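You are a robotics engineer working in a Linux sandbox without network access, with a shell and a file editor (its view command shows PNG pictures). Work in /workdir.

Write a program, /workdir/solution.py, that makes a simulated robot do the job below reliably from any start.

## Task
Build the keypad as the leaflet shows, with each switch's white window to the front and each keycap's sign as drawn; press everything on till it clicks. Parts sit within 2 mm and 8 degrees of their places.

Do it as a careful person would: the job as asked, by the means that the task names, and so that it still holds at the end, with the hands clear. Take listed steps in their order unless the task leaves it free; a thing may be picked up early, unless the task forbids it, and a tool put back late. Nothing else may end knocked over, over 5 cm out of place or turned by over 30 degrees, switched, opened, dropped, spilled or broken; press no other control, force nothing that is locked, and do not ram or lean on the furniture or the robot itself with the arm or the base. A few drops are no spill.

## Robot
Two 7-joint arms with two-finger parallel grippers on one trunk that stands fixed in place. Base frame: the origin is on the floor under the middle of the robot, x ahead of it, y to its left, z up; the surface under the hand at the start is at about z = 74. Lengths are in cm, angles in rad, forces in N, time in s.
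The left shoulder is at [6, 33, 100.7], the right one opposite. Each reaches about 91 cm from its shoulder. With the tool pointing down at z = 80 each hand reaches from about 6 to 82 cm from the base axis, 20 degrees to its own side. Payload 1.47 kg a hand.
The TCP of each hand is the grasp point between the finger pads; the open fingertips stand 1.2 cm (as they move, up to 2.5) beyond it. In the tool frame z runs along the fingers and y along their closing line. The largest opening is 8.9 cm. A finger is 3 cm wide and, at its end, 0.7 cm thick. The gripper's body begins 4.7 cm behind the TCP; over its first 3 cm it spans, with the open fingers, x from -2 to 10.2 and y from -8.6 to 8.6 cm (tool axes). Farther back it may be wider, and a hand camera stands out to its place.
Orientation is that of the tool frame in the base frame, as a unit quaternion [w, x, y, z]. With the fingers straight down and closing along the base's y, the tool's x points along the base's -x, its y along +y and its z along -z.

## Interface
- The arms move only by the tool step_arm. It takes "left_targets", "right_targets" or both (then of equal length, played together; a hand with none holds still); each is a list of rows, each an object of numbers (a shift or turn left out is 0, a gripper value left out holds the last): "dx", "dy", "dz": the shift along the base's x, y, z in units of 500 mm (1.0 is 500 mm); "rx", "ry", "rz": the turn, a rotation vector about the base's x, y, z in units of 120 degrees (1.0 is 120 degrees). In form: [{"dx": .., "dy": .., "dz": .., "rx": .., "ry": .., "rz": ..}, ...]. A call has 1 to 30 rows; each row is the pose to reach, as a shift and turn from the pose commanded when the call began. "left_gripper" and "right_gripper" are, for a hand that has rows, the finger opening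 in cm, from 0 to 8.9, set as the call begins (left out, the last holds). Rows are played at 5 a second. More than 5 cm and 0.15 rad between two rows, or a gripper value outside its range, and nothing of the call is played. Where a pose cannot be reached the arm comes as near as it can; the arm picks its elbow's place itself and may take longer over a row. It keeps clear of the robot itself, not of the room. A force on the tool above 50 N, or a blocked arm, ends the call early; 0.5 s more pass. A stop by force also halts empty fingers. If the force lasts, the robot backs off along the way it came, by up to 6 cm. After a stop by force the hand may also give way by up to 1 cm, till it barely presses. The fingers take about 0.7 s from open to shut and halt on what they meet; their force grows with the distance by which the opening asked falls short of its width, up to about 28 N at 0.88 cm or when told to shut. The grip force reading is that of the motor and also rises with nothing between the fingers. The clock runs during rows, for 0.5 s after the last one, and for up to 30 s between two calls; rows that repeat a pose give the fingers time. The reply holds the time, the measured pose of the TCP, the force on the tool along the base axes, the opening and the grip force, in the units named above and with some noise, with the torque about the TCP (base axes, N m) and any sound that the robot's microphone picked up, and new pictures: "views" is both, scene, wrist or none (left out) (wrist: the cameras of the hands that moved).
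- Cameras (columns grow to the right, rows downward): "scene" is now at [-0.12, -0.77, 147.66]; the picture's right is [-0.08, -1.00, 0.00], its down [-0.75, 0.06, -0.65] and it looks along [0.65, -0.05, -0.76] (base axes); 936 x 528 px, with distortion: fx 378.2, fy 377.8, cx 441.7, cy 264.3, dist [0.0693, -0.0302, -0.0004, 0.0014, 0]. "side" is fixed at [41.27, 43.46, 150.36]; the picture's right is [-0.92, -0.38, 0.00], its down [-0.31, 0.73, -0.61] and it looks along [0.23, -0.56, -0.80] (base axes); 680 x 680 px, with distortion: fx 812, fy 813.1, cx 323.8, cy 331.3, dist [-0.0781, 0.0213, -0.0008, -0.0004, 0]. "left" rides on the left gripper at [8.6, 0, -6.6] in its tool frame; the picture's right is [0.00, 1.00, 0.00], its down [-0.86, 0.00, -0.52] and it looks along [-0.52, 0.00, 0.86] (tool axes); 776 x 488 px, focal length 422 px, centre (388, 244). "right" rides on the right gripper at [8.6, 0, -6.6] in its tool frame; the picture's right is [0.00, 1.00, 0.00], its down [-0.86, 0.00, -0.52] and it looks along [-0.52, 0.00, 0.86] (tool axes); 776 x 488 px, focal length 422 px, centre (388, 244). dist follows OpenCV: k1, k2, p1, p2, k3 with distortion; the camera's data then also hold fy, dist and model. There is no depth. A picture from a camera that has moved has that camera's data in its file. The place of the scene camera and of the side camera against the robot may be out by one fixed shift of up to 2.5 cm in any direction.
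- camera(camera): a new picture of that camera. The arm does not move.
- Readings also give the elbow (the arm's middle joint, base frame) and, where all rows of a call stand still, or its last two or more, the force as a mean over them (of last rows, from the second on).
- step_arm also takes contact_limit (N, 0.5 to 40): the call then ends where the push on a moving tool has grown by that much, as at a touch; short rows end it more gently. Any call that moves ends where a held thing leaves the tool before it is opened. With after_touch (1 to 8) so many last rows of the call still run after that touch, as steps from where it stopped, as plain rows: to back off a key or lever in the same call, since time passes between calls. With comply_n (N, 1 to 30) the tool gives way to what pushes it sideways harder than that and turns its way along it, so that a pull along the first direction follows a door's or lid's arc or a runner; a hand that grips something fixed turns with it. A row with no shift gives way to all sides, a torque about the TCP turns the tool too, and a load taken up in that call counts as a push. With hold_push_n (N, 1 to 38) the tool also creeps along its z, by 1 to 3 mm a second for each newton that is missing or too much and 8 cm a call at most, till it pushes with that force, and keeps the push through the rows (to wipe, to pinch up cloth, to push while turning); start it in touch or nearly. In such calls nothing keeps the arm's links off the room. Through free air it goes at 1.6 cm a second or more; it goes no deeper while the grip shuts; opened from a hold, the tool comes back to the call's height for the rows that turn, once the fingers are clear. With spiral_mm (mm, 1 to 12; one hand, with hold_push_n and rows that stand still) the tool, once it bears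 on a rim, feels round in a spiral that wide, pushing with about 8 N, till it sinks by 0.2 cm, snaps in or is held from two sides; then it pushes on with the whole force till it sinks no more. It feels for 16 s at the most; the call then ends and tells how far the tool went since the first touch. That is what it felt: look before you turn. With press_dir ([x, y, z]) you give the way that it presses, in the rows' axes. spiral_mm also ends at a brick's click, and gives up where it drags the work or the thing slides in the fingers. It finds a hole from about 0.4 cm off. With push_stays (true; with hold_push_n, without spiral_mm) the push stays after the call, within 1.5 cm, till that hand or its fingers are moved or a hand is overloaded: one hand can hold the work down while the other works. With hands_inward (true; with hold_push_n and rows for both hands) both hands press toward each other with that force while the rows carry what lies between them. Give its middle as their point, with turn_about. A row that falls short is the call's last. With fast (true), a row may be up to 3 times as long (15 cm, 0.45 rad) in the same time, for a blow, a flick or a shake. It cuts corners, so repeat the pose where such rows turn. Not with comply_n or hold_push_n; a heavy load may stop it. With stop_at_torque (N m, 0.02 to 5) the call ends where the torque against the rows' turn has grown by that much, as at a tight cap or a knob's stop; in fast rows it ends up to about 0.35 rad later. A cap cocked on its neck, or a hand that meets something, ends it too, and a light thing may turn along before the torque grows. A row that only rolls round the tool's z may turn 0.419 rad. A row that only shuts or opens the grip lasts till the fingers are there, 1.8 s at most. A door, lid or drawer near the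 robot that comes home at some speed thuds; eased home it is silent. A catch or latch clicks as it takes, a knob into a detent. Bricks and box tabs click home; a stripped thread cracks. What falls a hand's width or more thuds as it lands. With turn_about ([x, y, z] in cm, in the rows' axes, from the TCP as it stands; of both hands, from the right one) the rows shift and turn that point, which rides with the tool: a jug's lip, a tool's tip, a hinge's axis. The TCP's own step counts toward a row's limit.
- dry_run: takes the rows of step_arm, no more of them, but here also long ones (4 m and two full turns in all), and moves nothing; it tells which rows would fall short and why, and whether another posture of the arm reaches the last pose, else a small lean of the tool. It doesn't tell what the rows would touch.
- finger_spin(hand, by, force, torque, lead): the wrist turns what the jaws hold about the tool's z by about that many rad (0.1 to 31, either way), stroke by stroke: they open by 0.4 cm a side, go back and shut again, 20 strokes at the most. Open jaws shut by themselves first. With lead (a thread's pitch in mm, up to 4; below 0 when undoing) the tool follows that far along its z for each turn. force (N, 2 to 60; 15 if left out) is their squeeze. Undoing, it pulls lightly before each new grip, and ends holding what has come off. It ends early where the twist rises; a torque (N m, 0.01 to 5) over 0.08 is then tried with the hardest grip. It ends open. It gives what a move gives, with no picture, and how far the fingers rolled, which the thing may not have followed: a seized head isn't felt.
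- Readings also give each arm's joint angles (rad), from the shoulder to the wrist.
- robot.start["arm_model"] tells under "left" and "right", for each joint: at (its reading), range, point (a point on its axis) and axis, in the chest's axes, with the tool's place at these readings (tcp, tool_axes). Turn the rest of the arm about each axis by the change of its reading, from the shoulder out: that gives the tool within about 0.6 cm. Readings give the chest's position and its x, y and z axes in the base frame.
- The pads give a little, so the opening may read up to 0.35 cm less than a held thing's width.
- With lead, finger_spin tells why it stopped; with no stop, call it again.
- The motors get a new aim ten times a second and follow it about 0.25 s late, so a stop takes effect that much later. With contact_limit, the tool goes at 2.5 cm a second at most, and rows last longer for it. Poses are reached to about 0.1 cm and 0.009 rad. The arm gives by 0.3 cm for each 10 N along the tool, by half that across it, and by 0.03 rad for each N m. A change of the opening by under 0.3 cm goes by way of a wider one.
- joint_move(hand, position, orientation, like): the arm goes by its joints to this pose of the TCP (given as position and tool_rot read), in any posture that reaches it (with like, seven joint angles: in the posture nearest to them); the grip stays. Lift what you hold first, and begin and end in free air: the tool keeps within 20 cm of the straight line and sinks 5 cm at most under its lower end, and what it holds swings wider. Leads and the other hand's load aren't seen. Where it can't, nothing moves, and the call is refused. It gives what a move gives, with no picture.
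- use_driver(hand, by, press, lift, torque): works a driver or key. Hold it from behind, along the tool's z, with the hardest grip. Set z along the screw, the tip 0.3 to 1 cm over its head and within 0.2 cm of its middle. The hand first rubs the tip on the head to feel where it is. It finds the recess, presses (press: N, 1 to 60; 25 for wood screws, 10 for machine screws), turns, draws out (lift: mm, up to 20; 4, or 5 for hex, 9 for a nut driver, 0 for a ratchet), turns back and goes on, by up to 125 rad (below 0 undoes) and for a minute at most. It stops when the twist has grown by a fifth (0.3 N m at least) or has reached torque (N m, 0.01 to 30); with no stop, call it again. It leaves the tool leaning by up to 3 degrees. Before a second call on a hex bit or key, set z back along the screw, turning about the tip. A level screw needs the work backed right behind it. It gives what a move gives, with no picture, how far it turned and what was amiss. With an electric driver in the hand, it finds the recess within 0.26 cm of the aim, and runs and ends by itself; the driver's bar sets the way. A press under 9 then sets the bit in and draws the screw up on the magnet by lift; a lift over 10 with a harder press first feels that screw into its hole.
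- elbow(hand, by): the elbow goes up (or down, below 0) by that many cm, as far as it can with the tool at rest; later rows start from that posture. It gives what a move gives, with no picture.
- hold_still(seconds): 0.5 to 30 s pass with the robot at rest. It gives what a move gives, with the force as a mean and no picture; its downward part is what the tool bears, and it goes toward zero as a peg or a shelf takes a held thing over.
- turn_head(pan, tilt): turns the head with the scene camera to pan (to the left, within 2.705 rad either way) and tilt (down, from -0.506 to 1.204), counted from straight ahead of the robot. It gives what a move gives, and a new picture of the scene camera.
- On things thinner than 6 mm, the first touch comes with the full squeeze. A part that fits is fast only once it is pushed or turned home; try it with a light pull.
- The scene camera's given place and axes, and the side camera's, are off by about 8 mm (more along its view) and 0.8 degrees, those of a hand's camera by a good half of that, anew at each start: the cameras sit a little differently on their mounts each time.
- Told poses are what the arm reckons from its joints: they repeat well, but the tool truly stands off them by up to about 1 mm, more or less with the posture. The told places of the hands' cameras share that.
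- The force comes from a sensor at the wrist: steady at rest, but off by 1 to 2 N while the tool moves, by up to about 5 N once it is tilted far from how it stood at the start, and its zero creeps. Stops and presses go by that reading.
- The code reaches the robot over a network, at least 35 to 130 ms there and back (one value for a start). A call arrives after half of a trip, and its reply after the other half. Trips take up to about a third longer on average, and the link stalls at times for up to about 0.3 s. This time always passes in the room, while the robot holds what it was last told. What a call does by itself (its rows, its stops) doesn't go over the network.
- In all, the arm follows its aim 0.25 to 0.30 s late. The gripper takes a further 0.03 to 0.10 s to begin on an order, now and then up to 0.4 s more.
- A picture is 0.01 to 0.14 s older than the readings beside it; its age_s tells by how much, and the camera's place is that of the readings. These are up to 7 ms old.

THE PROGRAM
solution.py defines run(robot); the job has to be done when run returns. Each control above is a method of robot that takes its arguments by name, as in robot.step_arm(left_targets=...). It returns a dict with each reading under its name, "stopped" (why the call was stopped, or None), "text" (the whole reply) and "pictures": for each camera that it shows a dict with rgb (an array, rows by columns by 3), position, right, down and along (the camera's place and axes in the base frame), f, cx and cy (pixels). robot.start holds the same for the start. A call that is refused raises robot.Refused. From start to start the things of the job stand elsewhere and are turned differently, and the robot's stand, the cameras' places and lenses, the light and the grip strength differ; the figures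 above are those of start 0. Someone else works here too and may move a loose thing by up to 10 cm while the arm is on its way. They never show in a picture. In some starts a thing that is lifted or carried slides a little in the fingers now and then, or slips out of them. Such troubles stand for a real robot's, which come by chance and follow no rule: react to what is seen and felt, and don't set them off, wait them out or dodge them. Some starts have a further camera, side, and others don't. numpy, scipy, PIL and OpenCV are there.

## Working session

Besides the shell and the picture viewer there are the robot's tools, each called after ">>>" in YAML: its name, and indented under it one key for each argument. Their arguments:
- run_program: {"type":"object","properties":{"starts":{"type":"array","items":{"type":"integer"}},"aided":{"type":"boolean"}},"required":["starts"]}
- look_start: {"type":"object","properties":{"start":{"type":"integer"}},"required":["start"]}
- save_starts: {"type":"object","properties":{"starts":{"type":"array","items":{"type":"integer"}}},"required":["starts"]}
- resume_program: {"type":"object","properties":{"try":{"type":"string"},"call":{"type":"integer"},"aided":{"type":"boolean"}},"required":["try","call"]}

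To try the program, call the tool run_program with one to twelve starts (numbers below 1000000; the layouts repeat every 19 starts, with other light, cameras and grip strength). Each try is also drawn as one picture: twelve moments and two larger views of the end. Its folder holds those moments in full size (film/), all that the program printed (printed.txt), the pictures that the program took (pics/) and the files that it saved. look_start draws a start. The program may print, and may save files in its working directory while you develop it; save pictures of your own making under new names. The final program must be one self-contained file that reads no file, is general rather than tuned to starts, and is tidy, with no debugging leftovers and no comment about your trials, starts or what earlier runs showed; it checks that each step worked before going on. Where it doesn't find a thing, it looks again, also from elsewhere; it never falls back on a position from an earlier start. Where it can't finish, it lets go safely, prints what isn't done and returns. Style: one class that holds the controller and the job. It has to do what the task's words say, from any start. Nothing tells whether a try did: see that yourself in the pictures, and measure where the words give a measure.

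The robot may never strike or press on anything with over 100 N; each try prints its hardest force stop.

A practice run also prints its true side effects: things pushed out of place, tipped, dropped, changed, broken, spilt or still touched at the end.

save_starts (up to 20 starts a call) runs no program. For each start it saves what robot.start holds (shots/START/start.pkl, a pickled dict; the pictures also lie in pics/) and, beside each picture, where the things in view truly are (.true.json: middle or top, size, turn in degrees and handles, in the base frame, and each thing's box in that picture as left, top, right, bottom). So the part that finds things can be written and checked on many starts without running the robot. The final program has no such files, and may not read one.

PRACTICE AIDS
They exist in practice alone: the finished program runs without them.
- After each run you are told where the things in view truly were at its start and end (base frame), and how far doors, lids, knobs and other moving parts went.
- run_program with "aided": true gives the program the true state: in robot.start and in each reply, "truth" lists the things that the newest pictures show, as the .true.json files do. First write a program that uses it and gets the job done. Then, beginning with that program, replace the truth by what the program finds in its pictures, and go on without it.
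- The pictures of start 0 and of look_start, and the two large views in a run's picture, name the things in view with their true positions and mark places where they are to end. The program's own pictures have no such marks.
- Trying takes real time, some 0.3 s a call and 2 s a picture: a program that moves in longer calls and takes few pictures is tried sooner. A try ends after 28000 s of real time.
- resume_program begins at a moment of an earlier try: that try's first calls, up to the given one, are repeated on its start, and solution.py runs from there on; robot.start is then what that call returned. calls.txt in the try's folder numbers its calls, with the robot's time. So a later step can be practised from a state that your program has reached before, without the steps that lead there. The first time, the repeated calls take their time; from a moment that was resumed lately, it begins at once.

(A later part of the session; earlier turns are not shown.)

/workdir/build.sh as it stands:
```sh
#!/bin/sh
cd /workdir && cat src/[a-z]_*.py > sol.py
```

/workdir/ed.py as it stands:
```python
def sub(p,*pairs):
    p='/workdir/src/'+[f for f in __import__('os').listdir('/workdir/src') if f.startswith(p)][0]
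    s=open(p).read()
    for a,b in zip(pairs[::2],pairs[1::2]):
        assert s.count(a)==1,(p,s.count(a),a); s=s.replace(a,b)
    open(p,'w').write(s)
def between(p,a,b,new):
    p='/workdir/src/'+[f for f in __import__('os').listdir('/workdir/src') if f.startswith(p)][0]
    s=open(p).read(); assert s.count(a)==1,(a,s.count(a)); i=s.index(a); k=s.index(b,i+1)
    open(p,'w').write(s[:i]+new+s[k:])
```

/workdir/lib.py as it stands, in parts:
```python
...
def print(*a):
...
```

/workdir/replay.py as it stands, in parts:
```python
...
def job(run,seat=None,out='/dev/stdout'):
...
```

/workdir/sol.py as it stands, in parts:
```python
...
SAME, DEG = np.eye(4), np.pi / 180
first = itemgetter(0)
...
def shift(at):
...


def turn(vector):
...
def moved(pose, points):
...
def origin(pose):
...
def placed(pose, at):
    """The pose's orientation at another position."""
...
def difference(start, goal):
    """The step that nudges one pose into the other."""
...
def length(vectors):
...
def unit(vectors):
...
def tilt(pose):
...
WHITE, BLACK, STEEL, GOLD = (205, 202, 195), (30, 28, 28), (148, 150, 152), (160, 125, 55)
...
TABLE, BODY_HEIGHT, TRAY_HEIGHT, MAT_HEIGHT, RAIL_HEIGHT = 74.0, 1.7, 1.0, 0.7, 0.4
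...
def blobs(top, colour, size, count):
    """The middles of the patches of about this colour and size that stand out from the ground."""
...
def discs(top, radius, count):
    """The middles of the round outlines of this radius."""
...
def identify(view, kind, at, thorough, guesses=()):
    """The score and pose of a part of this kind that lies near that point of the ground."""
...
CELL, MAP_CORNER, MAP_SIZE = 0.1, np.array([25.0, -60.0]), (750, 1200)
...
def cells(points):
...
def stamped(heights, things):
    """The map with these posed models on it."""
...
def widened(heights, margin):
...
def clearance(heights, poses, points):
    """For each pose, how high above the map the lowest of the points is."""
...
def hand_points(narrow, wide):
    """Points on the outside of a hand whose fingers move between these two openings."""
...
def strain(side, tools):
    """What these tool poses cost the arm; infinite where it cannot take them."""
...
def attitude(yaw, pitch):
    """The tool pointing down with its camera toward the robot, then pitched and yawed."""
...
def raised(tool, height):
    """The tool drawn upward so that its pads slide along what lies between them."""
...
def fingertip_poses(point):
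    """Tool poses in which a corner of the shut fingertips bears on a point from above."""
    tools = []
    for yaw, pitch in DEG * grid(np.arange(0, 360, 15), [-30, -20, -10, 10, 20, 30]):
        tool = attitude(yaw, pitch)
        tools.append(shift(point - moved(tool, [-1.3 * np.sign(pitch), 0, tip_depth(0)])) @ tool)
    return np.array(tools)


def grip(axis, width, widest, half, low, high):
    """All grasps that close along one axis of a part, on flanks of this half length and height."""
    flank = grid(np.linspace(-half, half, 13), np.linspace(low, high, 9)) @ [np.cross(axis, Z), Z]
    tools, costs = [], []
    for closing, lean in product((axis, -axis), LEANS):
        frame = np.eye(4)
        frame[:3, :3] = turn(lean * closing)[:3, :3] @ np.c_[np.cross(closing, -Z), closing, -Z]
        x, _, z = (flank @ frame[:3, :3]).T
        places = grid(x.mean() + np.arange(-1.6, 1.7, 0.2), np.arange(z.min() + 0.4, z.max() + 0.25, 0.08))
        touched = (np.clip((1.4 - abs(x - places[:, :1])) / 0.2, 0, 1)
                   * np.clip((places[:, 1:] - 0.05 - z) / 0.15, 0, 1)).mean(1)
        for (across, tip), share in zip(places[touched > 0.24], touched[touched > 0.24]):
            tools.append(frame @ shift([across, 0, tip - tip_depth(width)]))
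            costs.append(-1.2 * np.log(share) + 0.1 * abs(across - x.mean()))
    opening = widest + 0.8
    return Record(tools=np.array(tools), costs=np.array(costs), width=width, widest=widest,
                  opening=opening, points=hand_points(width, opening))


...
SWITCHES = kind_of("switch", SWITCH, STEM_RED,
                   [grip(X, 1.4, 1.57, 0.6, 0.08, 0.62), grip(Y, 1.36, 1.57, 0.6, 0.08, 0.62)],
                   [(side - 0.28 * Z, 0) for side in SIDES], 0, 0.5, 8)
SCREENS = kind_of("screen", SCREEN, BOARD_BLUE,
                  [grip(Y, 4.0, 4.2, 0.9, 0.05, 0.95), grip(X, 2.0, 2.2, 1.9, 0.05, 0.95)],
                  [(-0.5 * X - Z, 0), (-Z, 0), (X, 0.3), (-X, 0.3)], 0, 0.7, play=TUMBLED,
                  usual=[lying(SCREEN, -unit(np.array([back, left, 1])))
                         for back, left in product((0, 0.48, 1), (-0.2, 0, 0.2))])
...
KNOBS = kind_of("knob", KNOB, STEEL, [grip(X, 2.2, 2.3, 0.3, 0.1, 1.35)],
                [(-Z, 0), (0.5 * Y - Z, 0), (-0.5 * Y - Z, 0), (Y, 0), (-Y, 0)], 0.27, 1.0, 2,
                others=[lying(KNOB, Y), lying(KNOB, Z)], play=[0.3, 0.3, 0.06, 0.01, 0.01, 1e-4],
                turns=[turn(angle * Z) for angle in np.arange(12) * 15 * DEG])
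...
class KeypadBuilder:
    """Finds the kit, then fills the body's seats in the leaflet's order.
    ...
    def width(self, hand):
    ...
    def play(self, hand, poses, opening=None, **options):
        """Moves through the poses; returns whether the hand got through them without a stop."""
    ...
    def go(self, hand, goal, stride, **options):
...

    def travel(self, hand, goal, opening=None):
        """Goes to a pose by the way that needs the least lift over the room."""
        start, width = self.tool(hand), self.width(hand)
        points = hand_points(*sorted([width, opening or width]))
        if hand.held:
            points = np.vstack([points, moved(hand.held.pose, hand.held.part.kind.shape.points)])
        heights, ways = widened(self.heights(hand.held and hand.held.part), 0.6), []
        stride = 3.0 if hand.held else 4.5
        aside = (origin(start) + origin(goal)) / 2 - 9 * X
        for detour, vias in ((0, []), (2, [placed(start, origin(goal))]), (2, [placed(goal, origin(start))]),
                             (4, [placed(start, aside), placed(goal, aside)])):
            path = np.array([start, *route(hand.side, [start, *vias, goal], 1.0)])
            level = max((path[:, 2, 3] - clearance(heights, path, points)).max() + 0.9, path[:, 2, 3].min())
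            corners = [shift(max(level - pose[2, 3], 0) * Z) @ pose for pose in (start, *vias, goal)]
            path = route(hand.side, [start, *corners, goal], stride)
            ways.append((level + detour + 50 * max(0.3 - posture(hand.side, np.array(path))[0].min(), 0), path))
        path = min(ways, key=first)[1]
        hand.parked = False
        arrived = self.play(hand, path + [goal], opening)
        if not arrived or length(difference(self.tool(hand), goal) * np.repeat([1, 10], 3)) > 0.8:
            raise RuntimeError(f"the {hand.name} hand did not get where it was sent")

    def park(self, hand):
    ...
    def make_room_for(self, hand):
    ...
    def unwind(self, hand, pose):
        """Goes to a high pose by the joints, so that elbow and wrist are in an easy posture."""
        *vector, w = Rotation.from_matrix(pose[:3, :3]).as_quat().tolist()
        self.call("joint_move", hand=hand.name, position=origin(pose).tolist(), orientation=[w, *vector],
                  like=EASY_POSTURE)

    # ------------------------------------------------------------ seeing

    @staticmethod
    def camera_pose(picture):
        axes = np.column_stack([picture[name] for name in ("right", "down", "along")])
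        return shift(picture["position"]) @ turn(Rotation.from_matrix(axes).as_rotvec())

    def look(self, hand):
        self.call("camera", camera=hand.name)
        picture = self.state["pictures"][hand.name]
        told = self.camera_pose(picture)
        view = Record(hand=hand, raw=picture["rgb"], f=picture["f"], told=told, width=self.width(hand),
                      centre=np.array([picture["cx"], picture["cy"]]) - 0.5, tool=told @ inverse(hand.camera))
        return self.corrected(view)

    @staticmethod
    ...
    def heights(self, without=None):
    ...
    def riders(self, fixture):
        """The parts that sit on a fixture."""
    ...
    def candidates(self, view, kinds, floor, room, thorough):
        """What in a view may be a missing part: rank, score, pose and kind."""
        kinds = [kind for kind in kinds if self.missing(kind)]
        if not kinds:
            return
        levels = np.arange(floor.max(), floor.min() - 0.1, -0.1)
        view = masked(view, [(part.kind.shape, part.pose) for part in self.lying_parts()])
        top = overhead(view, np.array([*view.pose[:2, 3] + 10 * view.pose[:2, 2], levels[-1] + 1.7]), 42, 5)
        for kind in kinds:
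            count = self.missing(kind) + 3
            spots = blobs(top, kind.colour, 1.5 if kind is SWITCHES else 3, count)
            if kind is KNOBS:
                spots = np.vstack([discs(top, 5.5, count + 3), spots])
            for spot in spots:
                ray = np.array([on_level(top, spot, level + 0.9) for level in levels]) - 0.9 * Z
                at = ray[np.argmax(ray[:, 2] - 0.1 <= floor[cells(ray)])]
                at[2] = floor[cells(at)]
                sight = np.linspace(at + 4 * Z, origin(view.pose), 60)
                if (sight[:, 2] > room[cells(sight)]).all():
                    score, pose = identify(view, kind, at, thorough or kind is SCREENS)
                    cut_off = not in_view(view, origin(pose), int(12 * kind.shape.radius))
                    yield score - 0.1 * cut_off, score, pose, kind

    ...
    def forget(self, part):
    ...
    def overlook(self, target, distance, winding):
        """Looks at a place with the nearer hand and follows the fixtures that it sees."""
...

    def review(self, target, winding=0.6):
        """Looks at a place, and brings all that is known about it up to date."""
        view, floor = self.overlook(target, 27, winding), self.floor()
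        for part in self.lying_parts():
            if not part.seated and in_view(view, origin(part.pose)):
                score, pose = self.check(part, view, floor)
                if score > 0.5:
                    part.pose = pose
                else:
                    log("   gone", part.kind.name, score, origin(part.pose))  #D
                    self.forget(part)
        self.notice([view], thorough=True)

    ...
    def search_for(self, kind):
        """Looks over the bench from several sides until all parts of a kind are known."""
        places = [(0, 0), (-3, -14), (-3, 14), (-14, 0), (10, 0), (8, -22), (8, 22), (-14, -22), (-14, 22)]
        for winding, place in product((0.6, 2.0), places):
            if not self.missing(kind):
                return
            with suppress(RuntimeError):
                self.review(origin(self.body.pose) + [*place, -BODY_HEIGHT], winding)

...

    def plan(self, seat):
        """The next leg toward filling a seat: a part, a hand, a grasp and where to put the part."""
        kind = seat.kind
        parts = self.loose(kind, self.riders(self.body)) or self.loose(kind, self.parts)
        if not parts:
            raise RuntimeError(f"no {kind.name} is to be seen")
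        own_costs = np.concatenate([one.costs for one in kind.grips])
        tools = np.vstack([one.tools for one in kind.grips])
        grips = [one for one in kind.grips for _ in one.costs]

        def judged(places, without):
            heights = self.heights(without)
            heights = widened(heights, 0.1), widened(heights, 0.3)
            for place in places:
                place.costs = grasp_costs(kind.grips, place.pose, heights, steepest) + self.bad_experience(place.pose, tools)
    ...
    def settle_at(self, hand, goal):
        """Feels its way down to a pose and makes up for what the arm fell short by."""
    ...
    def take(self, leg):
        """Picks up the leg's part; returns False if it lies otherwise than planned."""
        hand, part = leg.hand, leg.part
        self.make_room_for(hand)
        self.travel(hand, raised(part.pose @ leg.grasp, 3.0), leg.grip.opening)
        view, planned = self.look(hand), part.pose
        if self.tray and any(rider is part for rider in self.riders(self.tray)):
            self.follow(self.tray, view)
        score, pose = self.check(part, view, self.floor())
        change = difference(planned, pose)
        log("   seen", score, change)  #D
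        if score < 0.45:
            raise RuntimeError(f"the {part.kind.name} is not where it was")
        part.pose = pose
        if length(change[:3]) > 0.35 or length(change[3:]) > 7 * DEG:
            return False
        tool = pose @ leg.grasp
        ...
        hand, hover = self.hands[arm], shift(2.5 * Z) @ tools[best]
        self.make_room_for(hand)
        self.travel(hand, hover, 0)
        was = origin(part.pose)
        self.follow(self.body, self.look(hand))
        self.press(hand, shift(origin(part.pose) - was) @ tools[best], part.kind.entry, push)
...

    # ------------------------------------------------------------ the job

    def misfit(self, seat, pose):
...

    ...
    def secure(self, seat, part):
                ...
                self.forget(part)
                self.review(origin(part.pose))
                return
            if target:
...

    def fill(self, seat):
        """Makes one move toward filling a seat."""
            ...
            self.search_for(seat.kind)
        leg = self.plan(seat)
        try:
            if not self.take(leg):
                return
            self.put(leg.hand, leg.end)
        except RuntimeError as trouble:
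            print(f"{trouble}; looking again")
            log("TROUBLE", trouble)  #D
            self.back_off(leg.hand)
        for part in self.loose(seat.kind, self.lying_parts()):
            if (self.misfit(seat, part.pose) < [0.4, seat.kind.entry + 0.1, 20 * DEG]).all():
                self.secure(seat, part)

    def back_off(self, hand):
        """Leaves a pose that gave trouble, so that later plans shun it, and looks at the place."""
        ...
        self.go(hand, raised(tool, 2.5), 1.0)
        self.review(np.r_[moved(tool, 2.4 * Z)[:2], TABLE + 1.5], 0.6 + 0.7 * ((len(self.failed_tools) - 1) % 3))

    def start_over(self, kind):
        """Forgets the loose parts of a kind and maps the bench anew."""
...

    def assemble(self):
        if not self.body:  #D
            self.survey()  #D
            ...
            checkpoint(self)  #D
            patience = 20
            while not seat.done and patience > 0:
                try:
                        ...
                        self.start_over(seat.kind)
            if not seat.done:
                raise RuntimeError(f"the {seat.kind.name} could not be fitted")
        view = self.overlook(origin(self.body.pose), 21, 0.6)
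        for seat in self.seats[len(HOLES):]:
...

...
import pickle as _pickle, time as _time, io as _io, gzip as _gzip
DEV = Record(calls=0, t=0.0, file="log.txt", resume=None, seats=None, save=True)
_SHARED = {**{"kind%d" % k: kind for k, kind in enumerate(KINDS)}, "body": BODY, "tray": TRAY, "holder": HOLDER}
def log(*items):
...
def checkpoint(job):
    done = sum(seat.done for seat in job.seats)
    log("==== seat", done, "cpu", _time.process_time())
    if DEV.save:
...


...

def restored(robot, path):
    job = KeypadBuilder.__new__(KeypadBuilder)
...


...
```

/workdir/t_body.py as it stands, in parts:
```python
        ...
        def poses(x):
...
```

```bash
cd /workdir; python - <<'E'
from ed import *
sub('e','[-30, -20, -10, 10, 20, 30]','[-40, -30, -20, -10, 10, 20, 30, 40]',
'''def grip(axis,''','''def best_push(points, others, everything):
    """The arm, start pose and stroke of a fingertip push that brings a part to more room, if any.

    The part is given by its points, and the room by its heights without the part and with it.
    """
    low, high = points.min(0), points.max(0)
    centre, fingers, options = (low + high) / 2, hand_points(0, 0), []
    room = ndimage.distance_transform_edt(others < low[2] + 0.35) * CELL
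    for tool in fingertip_poses(0 * X):
        way = unit(-tool[:3, 2] * [1, 1, 0])
        track = centre + np.outer(np.arange(1, 8, 0.5), way)
        cost = (0.15 * length(track - centre) - np.minimum(room[cells(track)], 3)
                + (others[cells(track)] < low[2] - 0.35) + 0.4 * np.maximum(track[:, 0] - 70, 0))
        cost[np.minimum.accumulate(room[cells(track)]) < min(room[cells(centre)], 0.9) - 0.2] = np.inf
        rear = centre + way * ((points - centre) @ way).min()
        for gap, height in product((0.6, 1.0, 1.5), (low[2] + 0.3, high[2] - 0.45)):
            start = shift([*(rear - gap * way)[:2], height]) @ tool
            options += [(cost.min() + strain(side, start) + 0.2 * gap + height - low[2] + tool[2, 2], arm, start,
                         track[np.argmin(cost)] - centre + gap * way) for arm, side in enumerate((1, -1))]
    for cost, arm, start, stroke in sorted(options, key=first):
        if np.isfinite(cost) and clearance(everything, start[None], fingers)[0] > 0.12:
            path = np.array([shift(share * stroke) @ start for share in np.linspace(0, 1, 12)])
            if clearance(others, path, fingers).min() > 0.12 and np.isfinite(strain(1 - 2 * arm, path)).all():
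                return arm, start, stroke
    return None


def grounded(view, shape, pose, lowest, highest):
    """The pose slid along the line of sight till the model neither sinks in nor floats."""
    ray = unit(origin(pose) - origin(view.pose))
    sunk, afloat = (clearance(heights, pose[None], shape.points)[0] for heights in (lowest, highest))
    return shift(ray / -ray[2] * (min(sunk, 0) + max(afloat, 0))) @ pose


def grip(axis,''')
sub('f','''    def travel(self, hand, goal, opening=None):
        """Goes to a pose by the way that needs the least lift over the room."""
        start, width''','''    def travel(self, hand, goal, opening=None):
        """Goes to a pose; an arm that has wound itself up on the way is unwound and tries again."""
        hand.parked = False
        for last_try in (False, True):
            arrived = self.play(hand, self.way(hand, goal, opening) + [goal], opening)
            if arrived and length(difference(self.tool(hand), goal) * np.repeat([1, 10], 3)) < 0.8:
                return
            if last_try or self.state["stopped"]:
                raise RuntimeError(f"the {hand.name} hand did not get where it was sent")
            tool, home = self.tool(hand), np.array([50, 16 * hand.side, TABLE + 26])
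            for at in ([*origin(tool)[:2], home[2]], home):
                self.go(hand, placed(self.tool(hand), np.array(at)), 3.0)
            self.unwind(hand, shift(home) @ attitude(0.6 * hand.side, 0))

    def way(self, hand, goal, opening):
        """The tool poses of the way to a goal that needs the least lift over the room."""
        start, width''',
'''        path = min(ways, key=first)[1]
        hand.parked = False
        arrived = self.play(hand, path + [goal], opening)
        if not arrived or length(difference(self.tool(hand), goal) * np.repeat([1, 10], 3)) > 0.8:
            raise RuntimeError(f"the {hand.name} hand did not get where it was sent")
''','''        return min(ways, key=first)[1]
''',
'''            if kind is KNOBS:
                spots = np.vstack([discs(top, 5.5, count + 3), spots])
''','''            if kind is KNOBS:
                spots = np.vstack([discs(top, 5.5, count + 3), spots])
            elif kind is SWITCHES and thorough:
                spots = np.vstack([spots, blobs(top, np.array(BLACK), 3, count)])
''',
'''                    score, pose = identify(view, kind, at, thorough or kind is SCREENS)
''','''                    score, pose = identify(view, kind, at, thorough or kind is SCREENS)
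                    pose = self.resting(view, kind, pose, room)
''',
'''    @staticmethod
    def loose(kind, parts):''','''    def resting(self, view, kind, pose, room):
        """Corrects the distance of a part that is not upright by what it can be lying on."""
        if tilt(pose) < 0.1:
            return pose
        return grounded(view, kind.shape, pose, -widened(-self.ground, 0.5), widened(room, 0.5))

    @staticmethod
    def loose(kind, parts):''',
'''    @staticmethod
    def check(part, view, floor):
        at = moved(part.pose, part.kind.shape.middle)
        at[2] = floor[cells(at)]
        return identify(view, part.kind, at, True, [part.pose])
''','''    def check(self, part, view):
        """The score and pose of a part as a view shows it near its known place."""
        at = moved(part.pose, part.kind.shape.middle)
        at[2] = self.floor()[cells(at)]
        score, pose = identify(view, part.kind, at, True, [part.pose])
        return score, self.resting(view, part.kind, pose, self.heights(part))
''',
'''    def review(self, target, winding=0.6):
        """Looks at a place, and brings all that is known about it up to date."""
        view, floor = self.overlook(target, 27, winding), self.floor()
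''','''    def review(self, target, distance, winding=0.6):
        """Looks at a place, and brings all that is known about it up to date."""
        view = self.overlook(target, distance, winding)
''','self.check(part, view, floor)','self.check(part, view)','self.check(part, view, self.floor())','self.check(part, view)',
'self.review(origin(self.body.pose) + [*place, -BODY_HEIGHT], winding)','self.review(origin(self.body.pose) + [*place, -BODY_HEIGHT], 27, winding)',
'''                self.review(origin(part.pose))
''','''                self.review(origin(part.pose), 20, 2.0)
''',
'TABLE + 1.5], 0.6 + 0.7','TABLE + 1.5], 24, 0.6 + 0.7',
'''        kind = seat.kind
        parts = self.loose(kind, self.riders(self.body)) or self.loose(kind, self.parts)
        if not parts:
            raise RuntimeError(f"no {kind.name} is to be seen")
''','''        kind, parts = seat.kind, self.next_parts(seat.kind)
''',
'''    def plan(self, seat):
        """The next leg toward filling a seat: a part, a hand, a grasp and where to put the part."""
''','''    def next_parts(self, kind):
        """The parts of a kind to choose from; one that lies on the body has to go first."""
        parts = self.loose(kind, self.riders(self.body)) or self.loose(kind, self.parts)
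        if not parts:
            raise RuntimeError(f"no {kind.name} is to be seen")
        return parts

    def plan(self, seat):
        """The next leg toward filling a seat, if there is one: part, hand, grasp and where to put it."""
''',
'''    # ------------------------------------------------------------ the job
''','''    def shove(self, part):
        """Pushes a part that no grasp suits to a roomier place with the shut fingertips."""
        push = best_push(moved(part.pose, part.kind.shape.points),
                         widened(self.heights(part), 0.1), widened(self.heights(), 0.1))
        if not push:
            raise RuntimeError(f"no hand can get at the {part.kind.name}")
        hand, start, stroke = self.hands[push[0]], *push[1:]
        log("shove", hand.name, part.kind.name, origin(part.pose), stroke, start[:3, 2], origin(start))  #D
        self.make_room_for(hand)
        self.travel(hand, raised(start, 2.5), 0)
        self.settle_at(hand, start)
        self.go(hand, shift(stroke) @ self.tool(hand), 0.5, contact_limit=4)
        self.go(hand, shift(-0.3 * unit(stroke) + 3 * Z) @ self.tool(hand), 1.0)
        self.forget(part)
        self.review(origin(part.pose) + 0.8 * stroke, 19)

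    # ------------------------------------------------------------ the job
''',
'''        leg = self.plan(seat)
        try:
''','''        leg = self.plan(seat)
        if not leg:
            self.review(origin(self.next_parts(seat.kind)[0].pose), 17)
            leg = self.plan(seat)
        if not leg:
            self.shove(self.next_parts(seat.kind)[0])
            return
        try:
''',
'''            self.back_off(leg.hand)
''','''            self.back_off(leg.hand)
            self.search_for(seat.kind)
''')
between('f','            patience = 20\n','            if not seat.done:\n                raise','''            self.finish(seat)
''')
sub('f','''    def assemble(self):
''','''    def finish(self, seat):
        """Keeps at a seat till it is filled or the attempts are used up."""
        attempts = 0
        while not seat.done and attempts < 32:
            attempts += 1
            try:
                if attempts % 8 == 0:
                    self.start_over(seat.kind)
                self.fill(seat)
            except RuntimeError as trouble:
                print(f"{trouble}; mapping the bench again")
                log("BIG TROUBLE", trouble)  #D
                attempts |= 7

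    def assemble(self):
''','''            if not seat.done:
                raise RuntimeError(f"the {seat.kind.name} could not be fitted")
''','''            if not seat.done and DEV.drops:  #D
                log("FAILED SEAT", seat.kind.name)  #D
                for part in self.loose(seat.kind, self.parts)[:1]:  #D
                    part.seated = True  #D
                    self.snaps += 1  #D
                continue  #D
            if not seat.done:
                raise RuntimeError(f"the {seat.kind.name} could not be fitted")
''')
sub('z','seats=None, save=True)','seats=None, save=True, drops=(), only=None, seat=0)',
'''    done = sum(seat.done for seat in job.seats)
''','''    done = DEV.seat = next(k for k, seat in enumerate(job.seats) if not seat.done and not hasattr(seat, "met"))
    job.seats[done].met = True
''',
'''def restored(''','''_play, _rng = KeypadBuilder.play, np.random.default_rng()


def _dropping(self, hand, poses, opening=None, **options):
    if hand.held and DEV.seat in DEV.drops and len(poses) > 3 and length(origin(poses[-1]) - origin(poses[0])) > 4:
        DEV.drops = [k for k in DEV.drops if k != DEV.seat]
        cut = int(_rng.integers(1, len(poses)))
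        _play(self, hand, poses[:cut])
        log("FORCED DROP", hand.held.part.kind.name, origin(self.tool(hand) @ hand.held.pose))
        held, hand.held = hand.held, None
        _play(self, hand, poses[cut:cut + 1], self.width(hand) + 1.2)
        hand.held = held
        return _play(self, hand, [self.tool(hand)] * 2, 0)
    return _play(self, hand, poses, opening, **options)


KeypadBuilder.play = _dropping


def restored(''')
E
./build.sh; cat > t_push.py <<'E'
from replay import *; from sol import *; import sol,time,sys
np.set_printoptions(suppress=True,precision=1,linewidth=200)
rng=np.random.default_rng(2); t0=time.time()
what=sys.argv[1]; res=[]
while time.time()-t0<float(sys.argv[2]):
    run='runs/011_start%d'%rng.choice([14,7,11,16,3]); seat=int(rng.integers(0,8) if what=='s' else rng.integers(9,17))
    j=job(run,seat); sol.log=lambda *a:None
    S=j.seats[seat]; kind=S.kind; L=j.loose(kind,j.parts); part=L[rng.integers(len(L))]
    for p in L:
        if p is not part: p.seated=True
    H=j.heights(part); a,b=origin(part.pose),origin(j.body.pose@S.own)
    for _ in range(200):
        u=rng.uniform(); at=a+u*(b-a)+np.r_[rng.normal(0,1.5,2),0]; at[2]=H[cells(at)]
        P=kind.others[rng.choice([0,1,2,3,4,5,6,7] if what=='s' else [0,0,1])]
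        T=shift(at)@turn(rng.uniform(0,7)*Z)@P
        foot=stamped(np.zeros_like(H),[(kind.shape,T)])>0
        if abs(H[foot]-at[2]).max()<.02 and ndimage.distance_transform_edt(H<at[2]+.2)[foot].min()*CELL<.5: break
    else: continue
    part.pose=T; out=[]
    for k in range(3):
        if j.plan(S): out.append('OK'); break
        t=time.time(); push=best_push(moved(part.pose,kind.shape.points),widened(j.heights(part),.1),widened(j.heights(),.1))
        if not push: out.append('STUCK'); break
        out.append('push %s %.1fs'%(push[2],time.time()-t)); part.pose=shift(push[2]*(1-.8/length(push[2])))@part.pose
        part.pose=shift(-clearance(H,part.pose[None],kind.shape.points)[0]*Z)@part.pose
    res.append(out[-1]=='OK')
    if len(out)>1 or not res[-1]: print(run[14:],seat,at,'tilt',round(tilt(T)/DEG),*out,flush=True)
print(np.mean(res),len(res))
E
export OMP_NUM_THREADS=1; (timeout 500 python t_push.py s 200 > v/1.txt 2>&1 & timeout 500 python t_push.py c 200 > v/2.txt 2>&1; wait); cat v/1.txt v/2.txt
```

```text
11 4 [71.3 -0.2 74.7] tilt 74 push [-2.1  0.   0. ] 0.2s push [-1.6  0.   0. ] 0.3s push [-8.1  0.   0. ] 0.3s
7 0 [58.2  5.  74.7] tilt 103 push [-8.1  0.   0. ] 0.2s OK
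14 7 [52.4 -2.7 74.7] tilt 103 push [0.8 1.4 0. ] 0.2s push [-0.  -1.6  0. ] 0.2s push [0. 2. 0.] 0.2s
11 1 [69.2 -0.1 74.7] tilt 74 push [-8.1  0.   0. ] 0.2s OK
11 6 [67.8 -6.2 76.4] tilt 97 push [-2.  -3.6  0. ] 0.2s OK
14 0 [59.2  4.7 74.7] tilt 74 push [-8.1  0.   0. ] 0.2s OK
11 0 [68.6  0.  74.7] tilt 97 push [-8.1  0.   0. ] 0.1s OK
16 6 [68.4  6.2 74.7] tilt 103 push [-8.1  0.   0. ] 0.1s OK
16 3 [66.6  5.  74.7] tilt 74 push [-6.1  0.   0. ] 0.1s OK
11 7 [67.3 -3.3 76.3] tilt 103 push [0.  4.6 0. ] 0.1s push [-7.1  0.   0. ] 0.1s OK
16 5 [65.6  5.2 74.7] tilt 103 push [-5.1  0.   0. ] 0.1s OK
14 7 [53.1 16.  74.7] tilt 97 push [0.  6.6 0. ] 0.2s OK
7 5 [57.5  6.2 74.7] tilt 74 push [-7.1  0.   0. ] 0.1s OK
11 0 [71.1  1.1 74.7] tilt 97 push [-2.  0.  0.] 0.2s push [-2.  0.  0.] 0.1s push [-8.1  0.   0. ] 0.2s
7 4 [61.6  6.  74.7] tilt 97 push [6.6 0.  0. ] 0.1s OK
3 4 [55.1 -0.2 74.7] tilt 101 push [-5.1  0.   0. ] 0.2s OK
7 6 [55.  18.4 75.7] tilt 103 push [-1.2 -4.4  0. ] 0.1s OK
14 4 [59.8  5.8 74.7] tilt 74 push [8.1 0.  0. ] 0.1s OK
14 7 [57.6  0.3 76.4] tilt 103 push [0.  6.1 0. ] 0.2s OK
11 5 [69.8  8.3 75.6] tilt 74 push [-2.7 -1.5  0. ] 0.2s OK
16 0 [70.3  6.1 74.7] tilt 74 push [-2.  0.  0.] 0.3s push [-8.5  0.   0. ] 0.3s OK
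7 5 [56.1  5.9 74.7] tilt 103 push [-5.6  0.   0. ] 0.2s OK
3 0 [61.6  8.4 75.6] tilt 74 push [-3.  -0.8  0. ] 0.2s OK
7 6 [57.7  5.  74.7] tilt 74 push [-7.6  0.   0. ] 0.1s OK
11 6 [67.6 -3.9 76.4] tilt 74 push [0.  5.5 0. ] 0.1s OK
0.9464285714285714 56
16 16 [67.7 -3.6 76.4] tilt 0 push [-0.  -6.6  0. ] 0.2s OK
7 11 [57.8 -4.2 76.5] tilt 0 push [-0.  -6.1  0. ] 0.2s OK
7 12 [ 56.6 -11.3  74.7] tilt 0 push [1.5 0.4 0. ] 0.3s push [-1.4  0.8  0. ] 0.2s OK
14 12 [ 58.6 -13.3  74.7] tilt 180 push [-0.5  2.   0. ] 0.2s OK
11 14 [ 67.9 -11.1  76.4] tilt 180 push [0.  1.6 0. ] 0.1s STUCK
7 14 [57.7 -5.  76.5] tilt 0 push [-0.  -5.1  0. ] 0.1s OK
11 14 [ 66.2 -18.1  74.7] tilt 180 push [-3.1 -1.8  0. ] 0.1s OK
3 11 [ 57.5 -11.3  76.4] tilt 180 push [-6.1  0.   0. ] 0.2s OK
11 10 [ 72.1 -21.7  74.7] tilt 180 push [-2.6  0.   0. ] 0.1s push [0.  5.1 0. ] 0.1s push [-6.1  0.   0. ] 0.1s
11 10 [ 69.9 -25.   74.7] tilt 180 push [-0.  -7.6  0. ] 0.1s OK
11 15 [ 67.5 -10.6  76.4] tilt 0 push [-0.  -4.6  0. ] 0.2s OK
3 10 [ 61.8 -10.6  76.4] tilt 180 push [-0.  -4.6  0. ] 0.2s OK
3 15 [ 62.7 -16.1  74.7] tilt 180 push [-1.5  0.4  0. ] 0.4s OK
11 16 [ 65.2 -16.   74.7] tilt 180 STUCK
7 15 [57.1 -6.2 76.4] tilt 0 push [-5.6  0.   0. ] 0.2s OK
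11 14 [ 68.1 -11.6  76.4] tilt 0 STUCK
7 15 [ 61.4 -10.9  74.7] tilt 180 STUCK
0.875 40
```

```bash
cd /workdir; python - <<'E'
from ed import *
sub('e','''        for gap, height in product((0.6, 1.0, 1.5), (low[2] + 0.3, high[2] - 0.45)):
            start = shift([*(rear - gap * way)[:2], height]) @ tool
            options += [(cost.min() + strain(side, start) + 0.2 * gap + height - low[2] + tool[2, 2], arm, start,
                         track[np.argmin(cost)] - centre + gap * way) for arm, side in enumerate((1, -1))]
''','''        for gap, aside, height in product((0.6, 1.0, 1.5), (-0.4, 0, 0.4), (low[2] + 0.3, high[2] - 0.45)):
            start = shift([*(rear - gap * way + aside * np.cross(way, Z))[:2], height]) @ tool
            total = cost.min() + 0.2 * gap + abs(aside) + 0.4 * (height - low[2]) + tool[2, 2]
            stroke = track[np.argmin(cost)] - centre + gap * way
            options += [(total + strain(side, start), arm, start, stroke) for arm, side in enumerate((1, -1))]
''','cost = (0.15 * length(track - centre) - np.minimum','cost = (0.1 * length(track - centre) - np.minimum')
E
./build.sh; export OMP_NUM_THREADS=1; (timeout 500 python t_push.py s 150 > v/1.txt 2>&1 & timeout 500 python t_push.py c 150 > v/2.txt 2>&1; wait); grep -v "s OK" v/1.txt v/2.txt; python t_drop4.py switch v/a.png | awk '$4<0.7 || $6-$7>8 || $7-$6>8'
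```

```text
v/1.txt:11 4 [71.3 -0.2 74.7] tilt 74 push [-2.1  0.   0. ] 0.6s push [-8.1  0.   0. ] 0.6s push [-2.6  0.   0. ] 0.6s
v/1.txt:0.9642857142857143 28
v/2.txt:1.0 21
14 96 switch 0.54 tilt 100 137 [ 0.09 -0.25  0.14] 0.9s
14 98 switch 0.67 tilt 100 98 [ 0.    0.07 -0.07] 0.9s
7 40 switch 0.54 tilt 103 133 [ 0.04 -0.12  0.05] 0.8s
7 67 switch 0.66 tilt 100 101 [ 0.07  0.   -0.01] 0.6s
2 40 switch 0.69 tilt 103 102 [ 0.03  0.03 -0.09] 0.9s
2 42 switch 0.66 tilt 103 104 [-0.03  0.07 -0.09] 0.9s
23 96 switch 0.44 tilt 103 138 [ 0.01 -0.08 -0.02] 0.9s
```

```bash
cd /workdir && ls && cat go.sh build.sh && wc -l src/*.py
```

```text
__pycache__
ba0.pkl
ba0.py
ba1.pkl
ba1.py
build.sh
cal17.pkl
cals.pkl
dev.py
drops.pkl
ed.py
g_body.pkl
go.sh
inhand.pkl
kin.py
lib.py
old
pics
replay.py
runs
shots
sol.py
solution.py
src
start0
t1.py
t_body.py
t_cal.py
t_col.py
t_crowd.py
t_drop.py
t_drop2.py
t_drop3.py
t_drop4.py
t_drop5.py
t_find.py
t_hand.py
t_hand0.py
t_knob.py
t_knob2.py
t_lad.py
t_map.py
t_mat.py
t_own.py
t_parts.py
t_push.py
t_reach.py
t_refit.py
t_route.py
t_scr.py
t_scr2.py
t_scr3.py
t_scr4.py
t_st.py
t_surv.py
t_tint.py
tools.py
v
vdev.py
x_drop.py
#!/bin/sh
# go.sh [extra python line]: builds, installs as solution.py and archives under the next run number
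cd /workdir && ./build.sh && cp sol.py solution.py && echo "$1" >> solution.py && python -c "import solution" && n=$(ls runs | cut -c1-3 | sort -n | tail -1) && n=$(printf %03d $(expr $n + 1)) && cp solution.py old/sol_$n.py && echo next run $n && date
#!/bin/sh
cd /workdir && cat src/[a-z]_*.py > sol.py
  139 src/a_geometry.py
  125 src/b_parts.py
  167 src/c_vision.py
  246 src/d_finding.py
  254 src/e_planning.py
  733 src/f_robot.py
   98 src/z_dev.py
 1762 total
```

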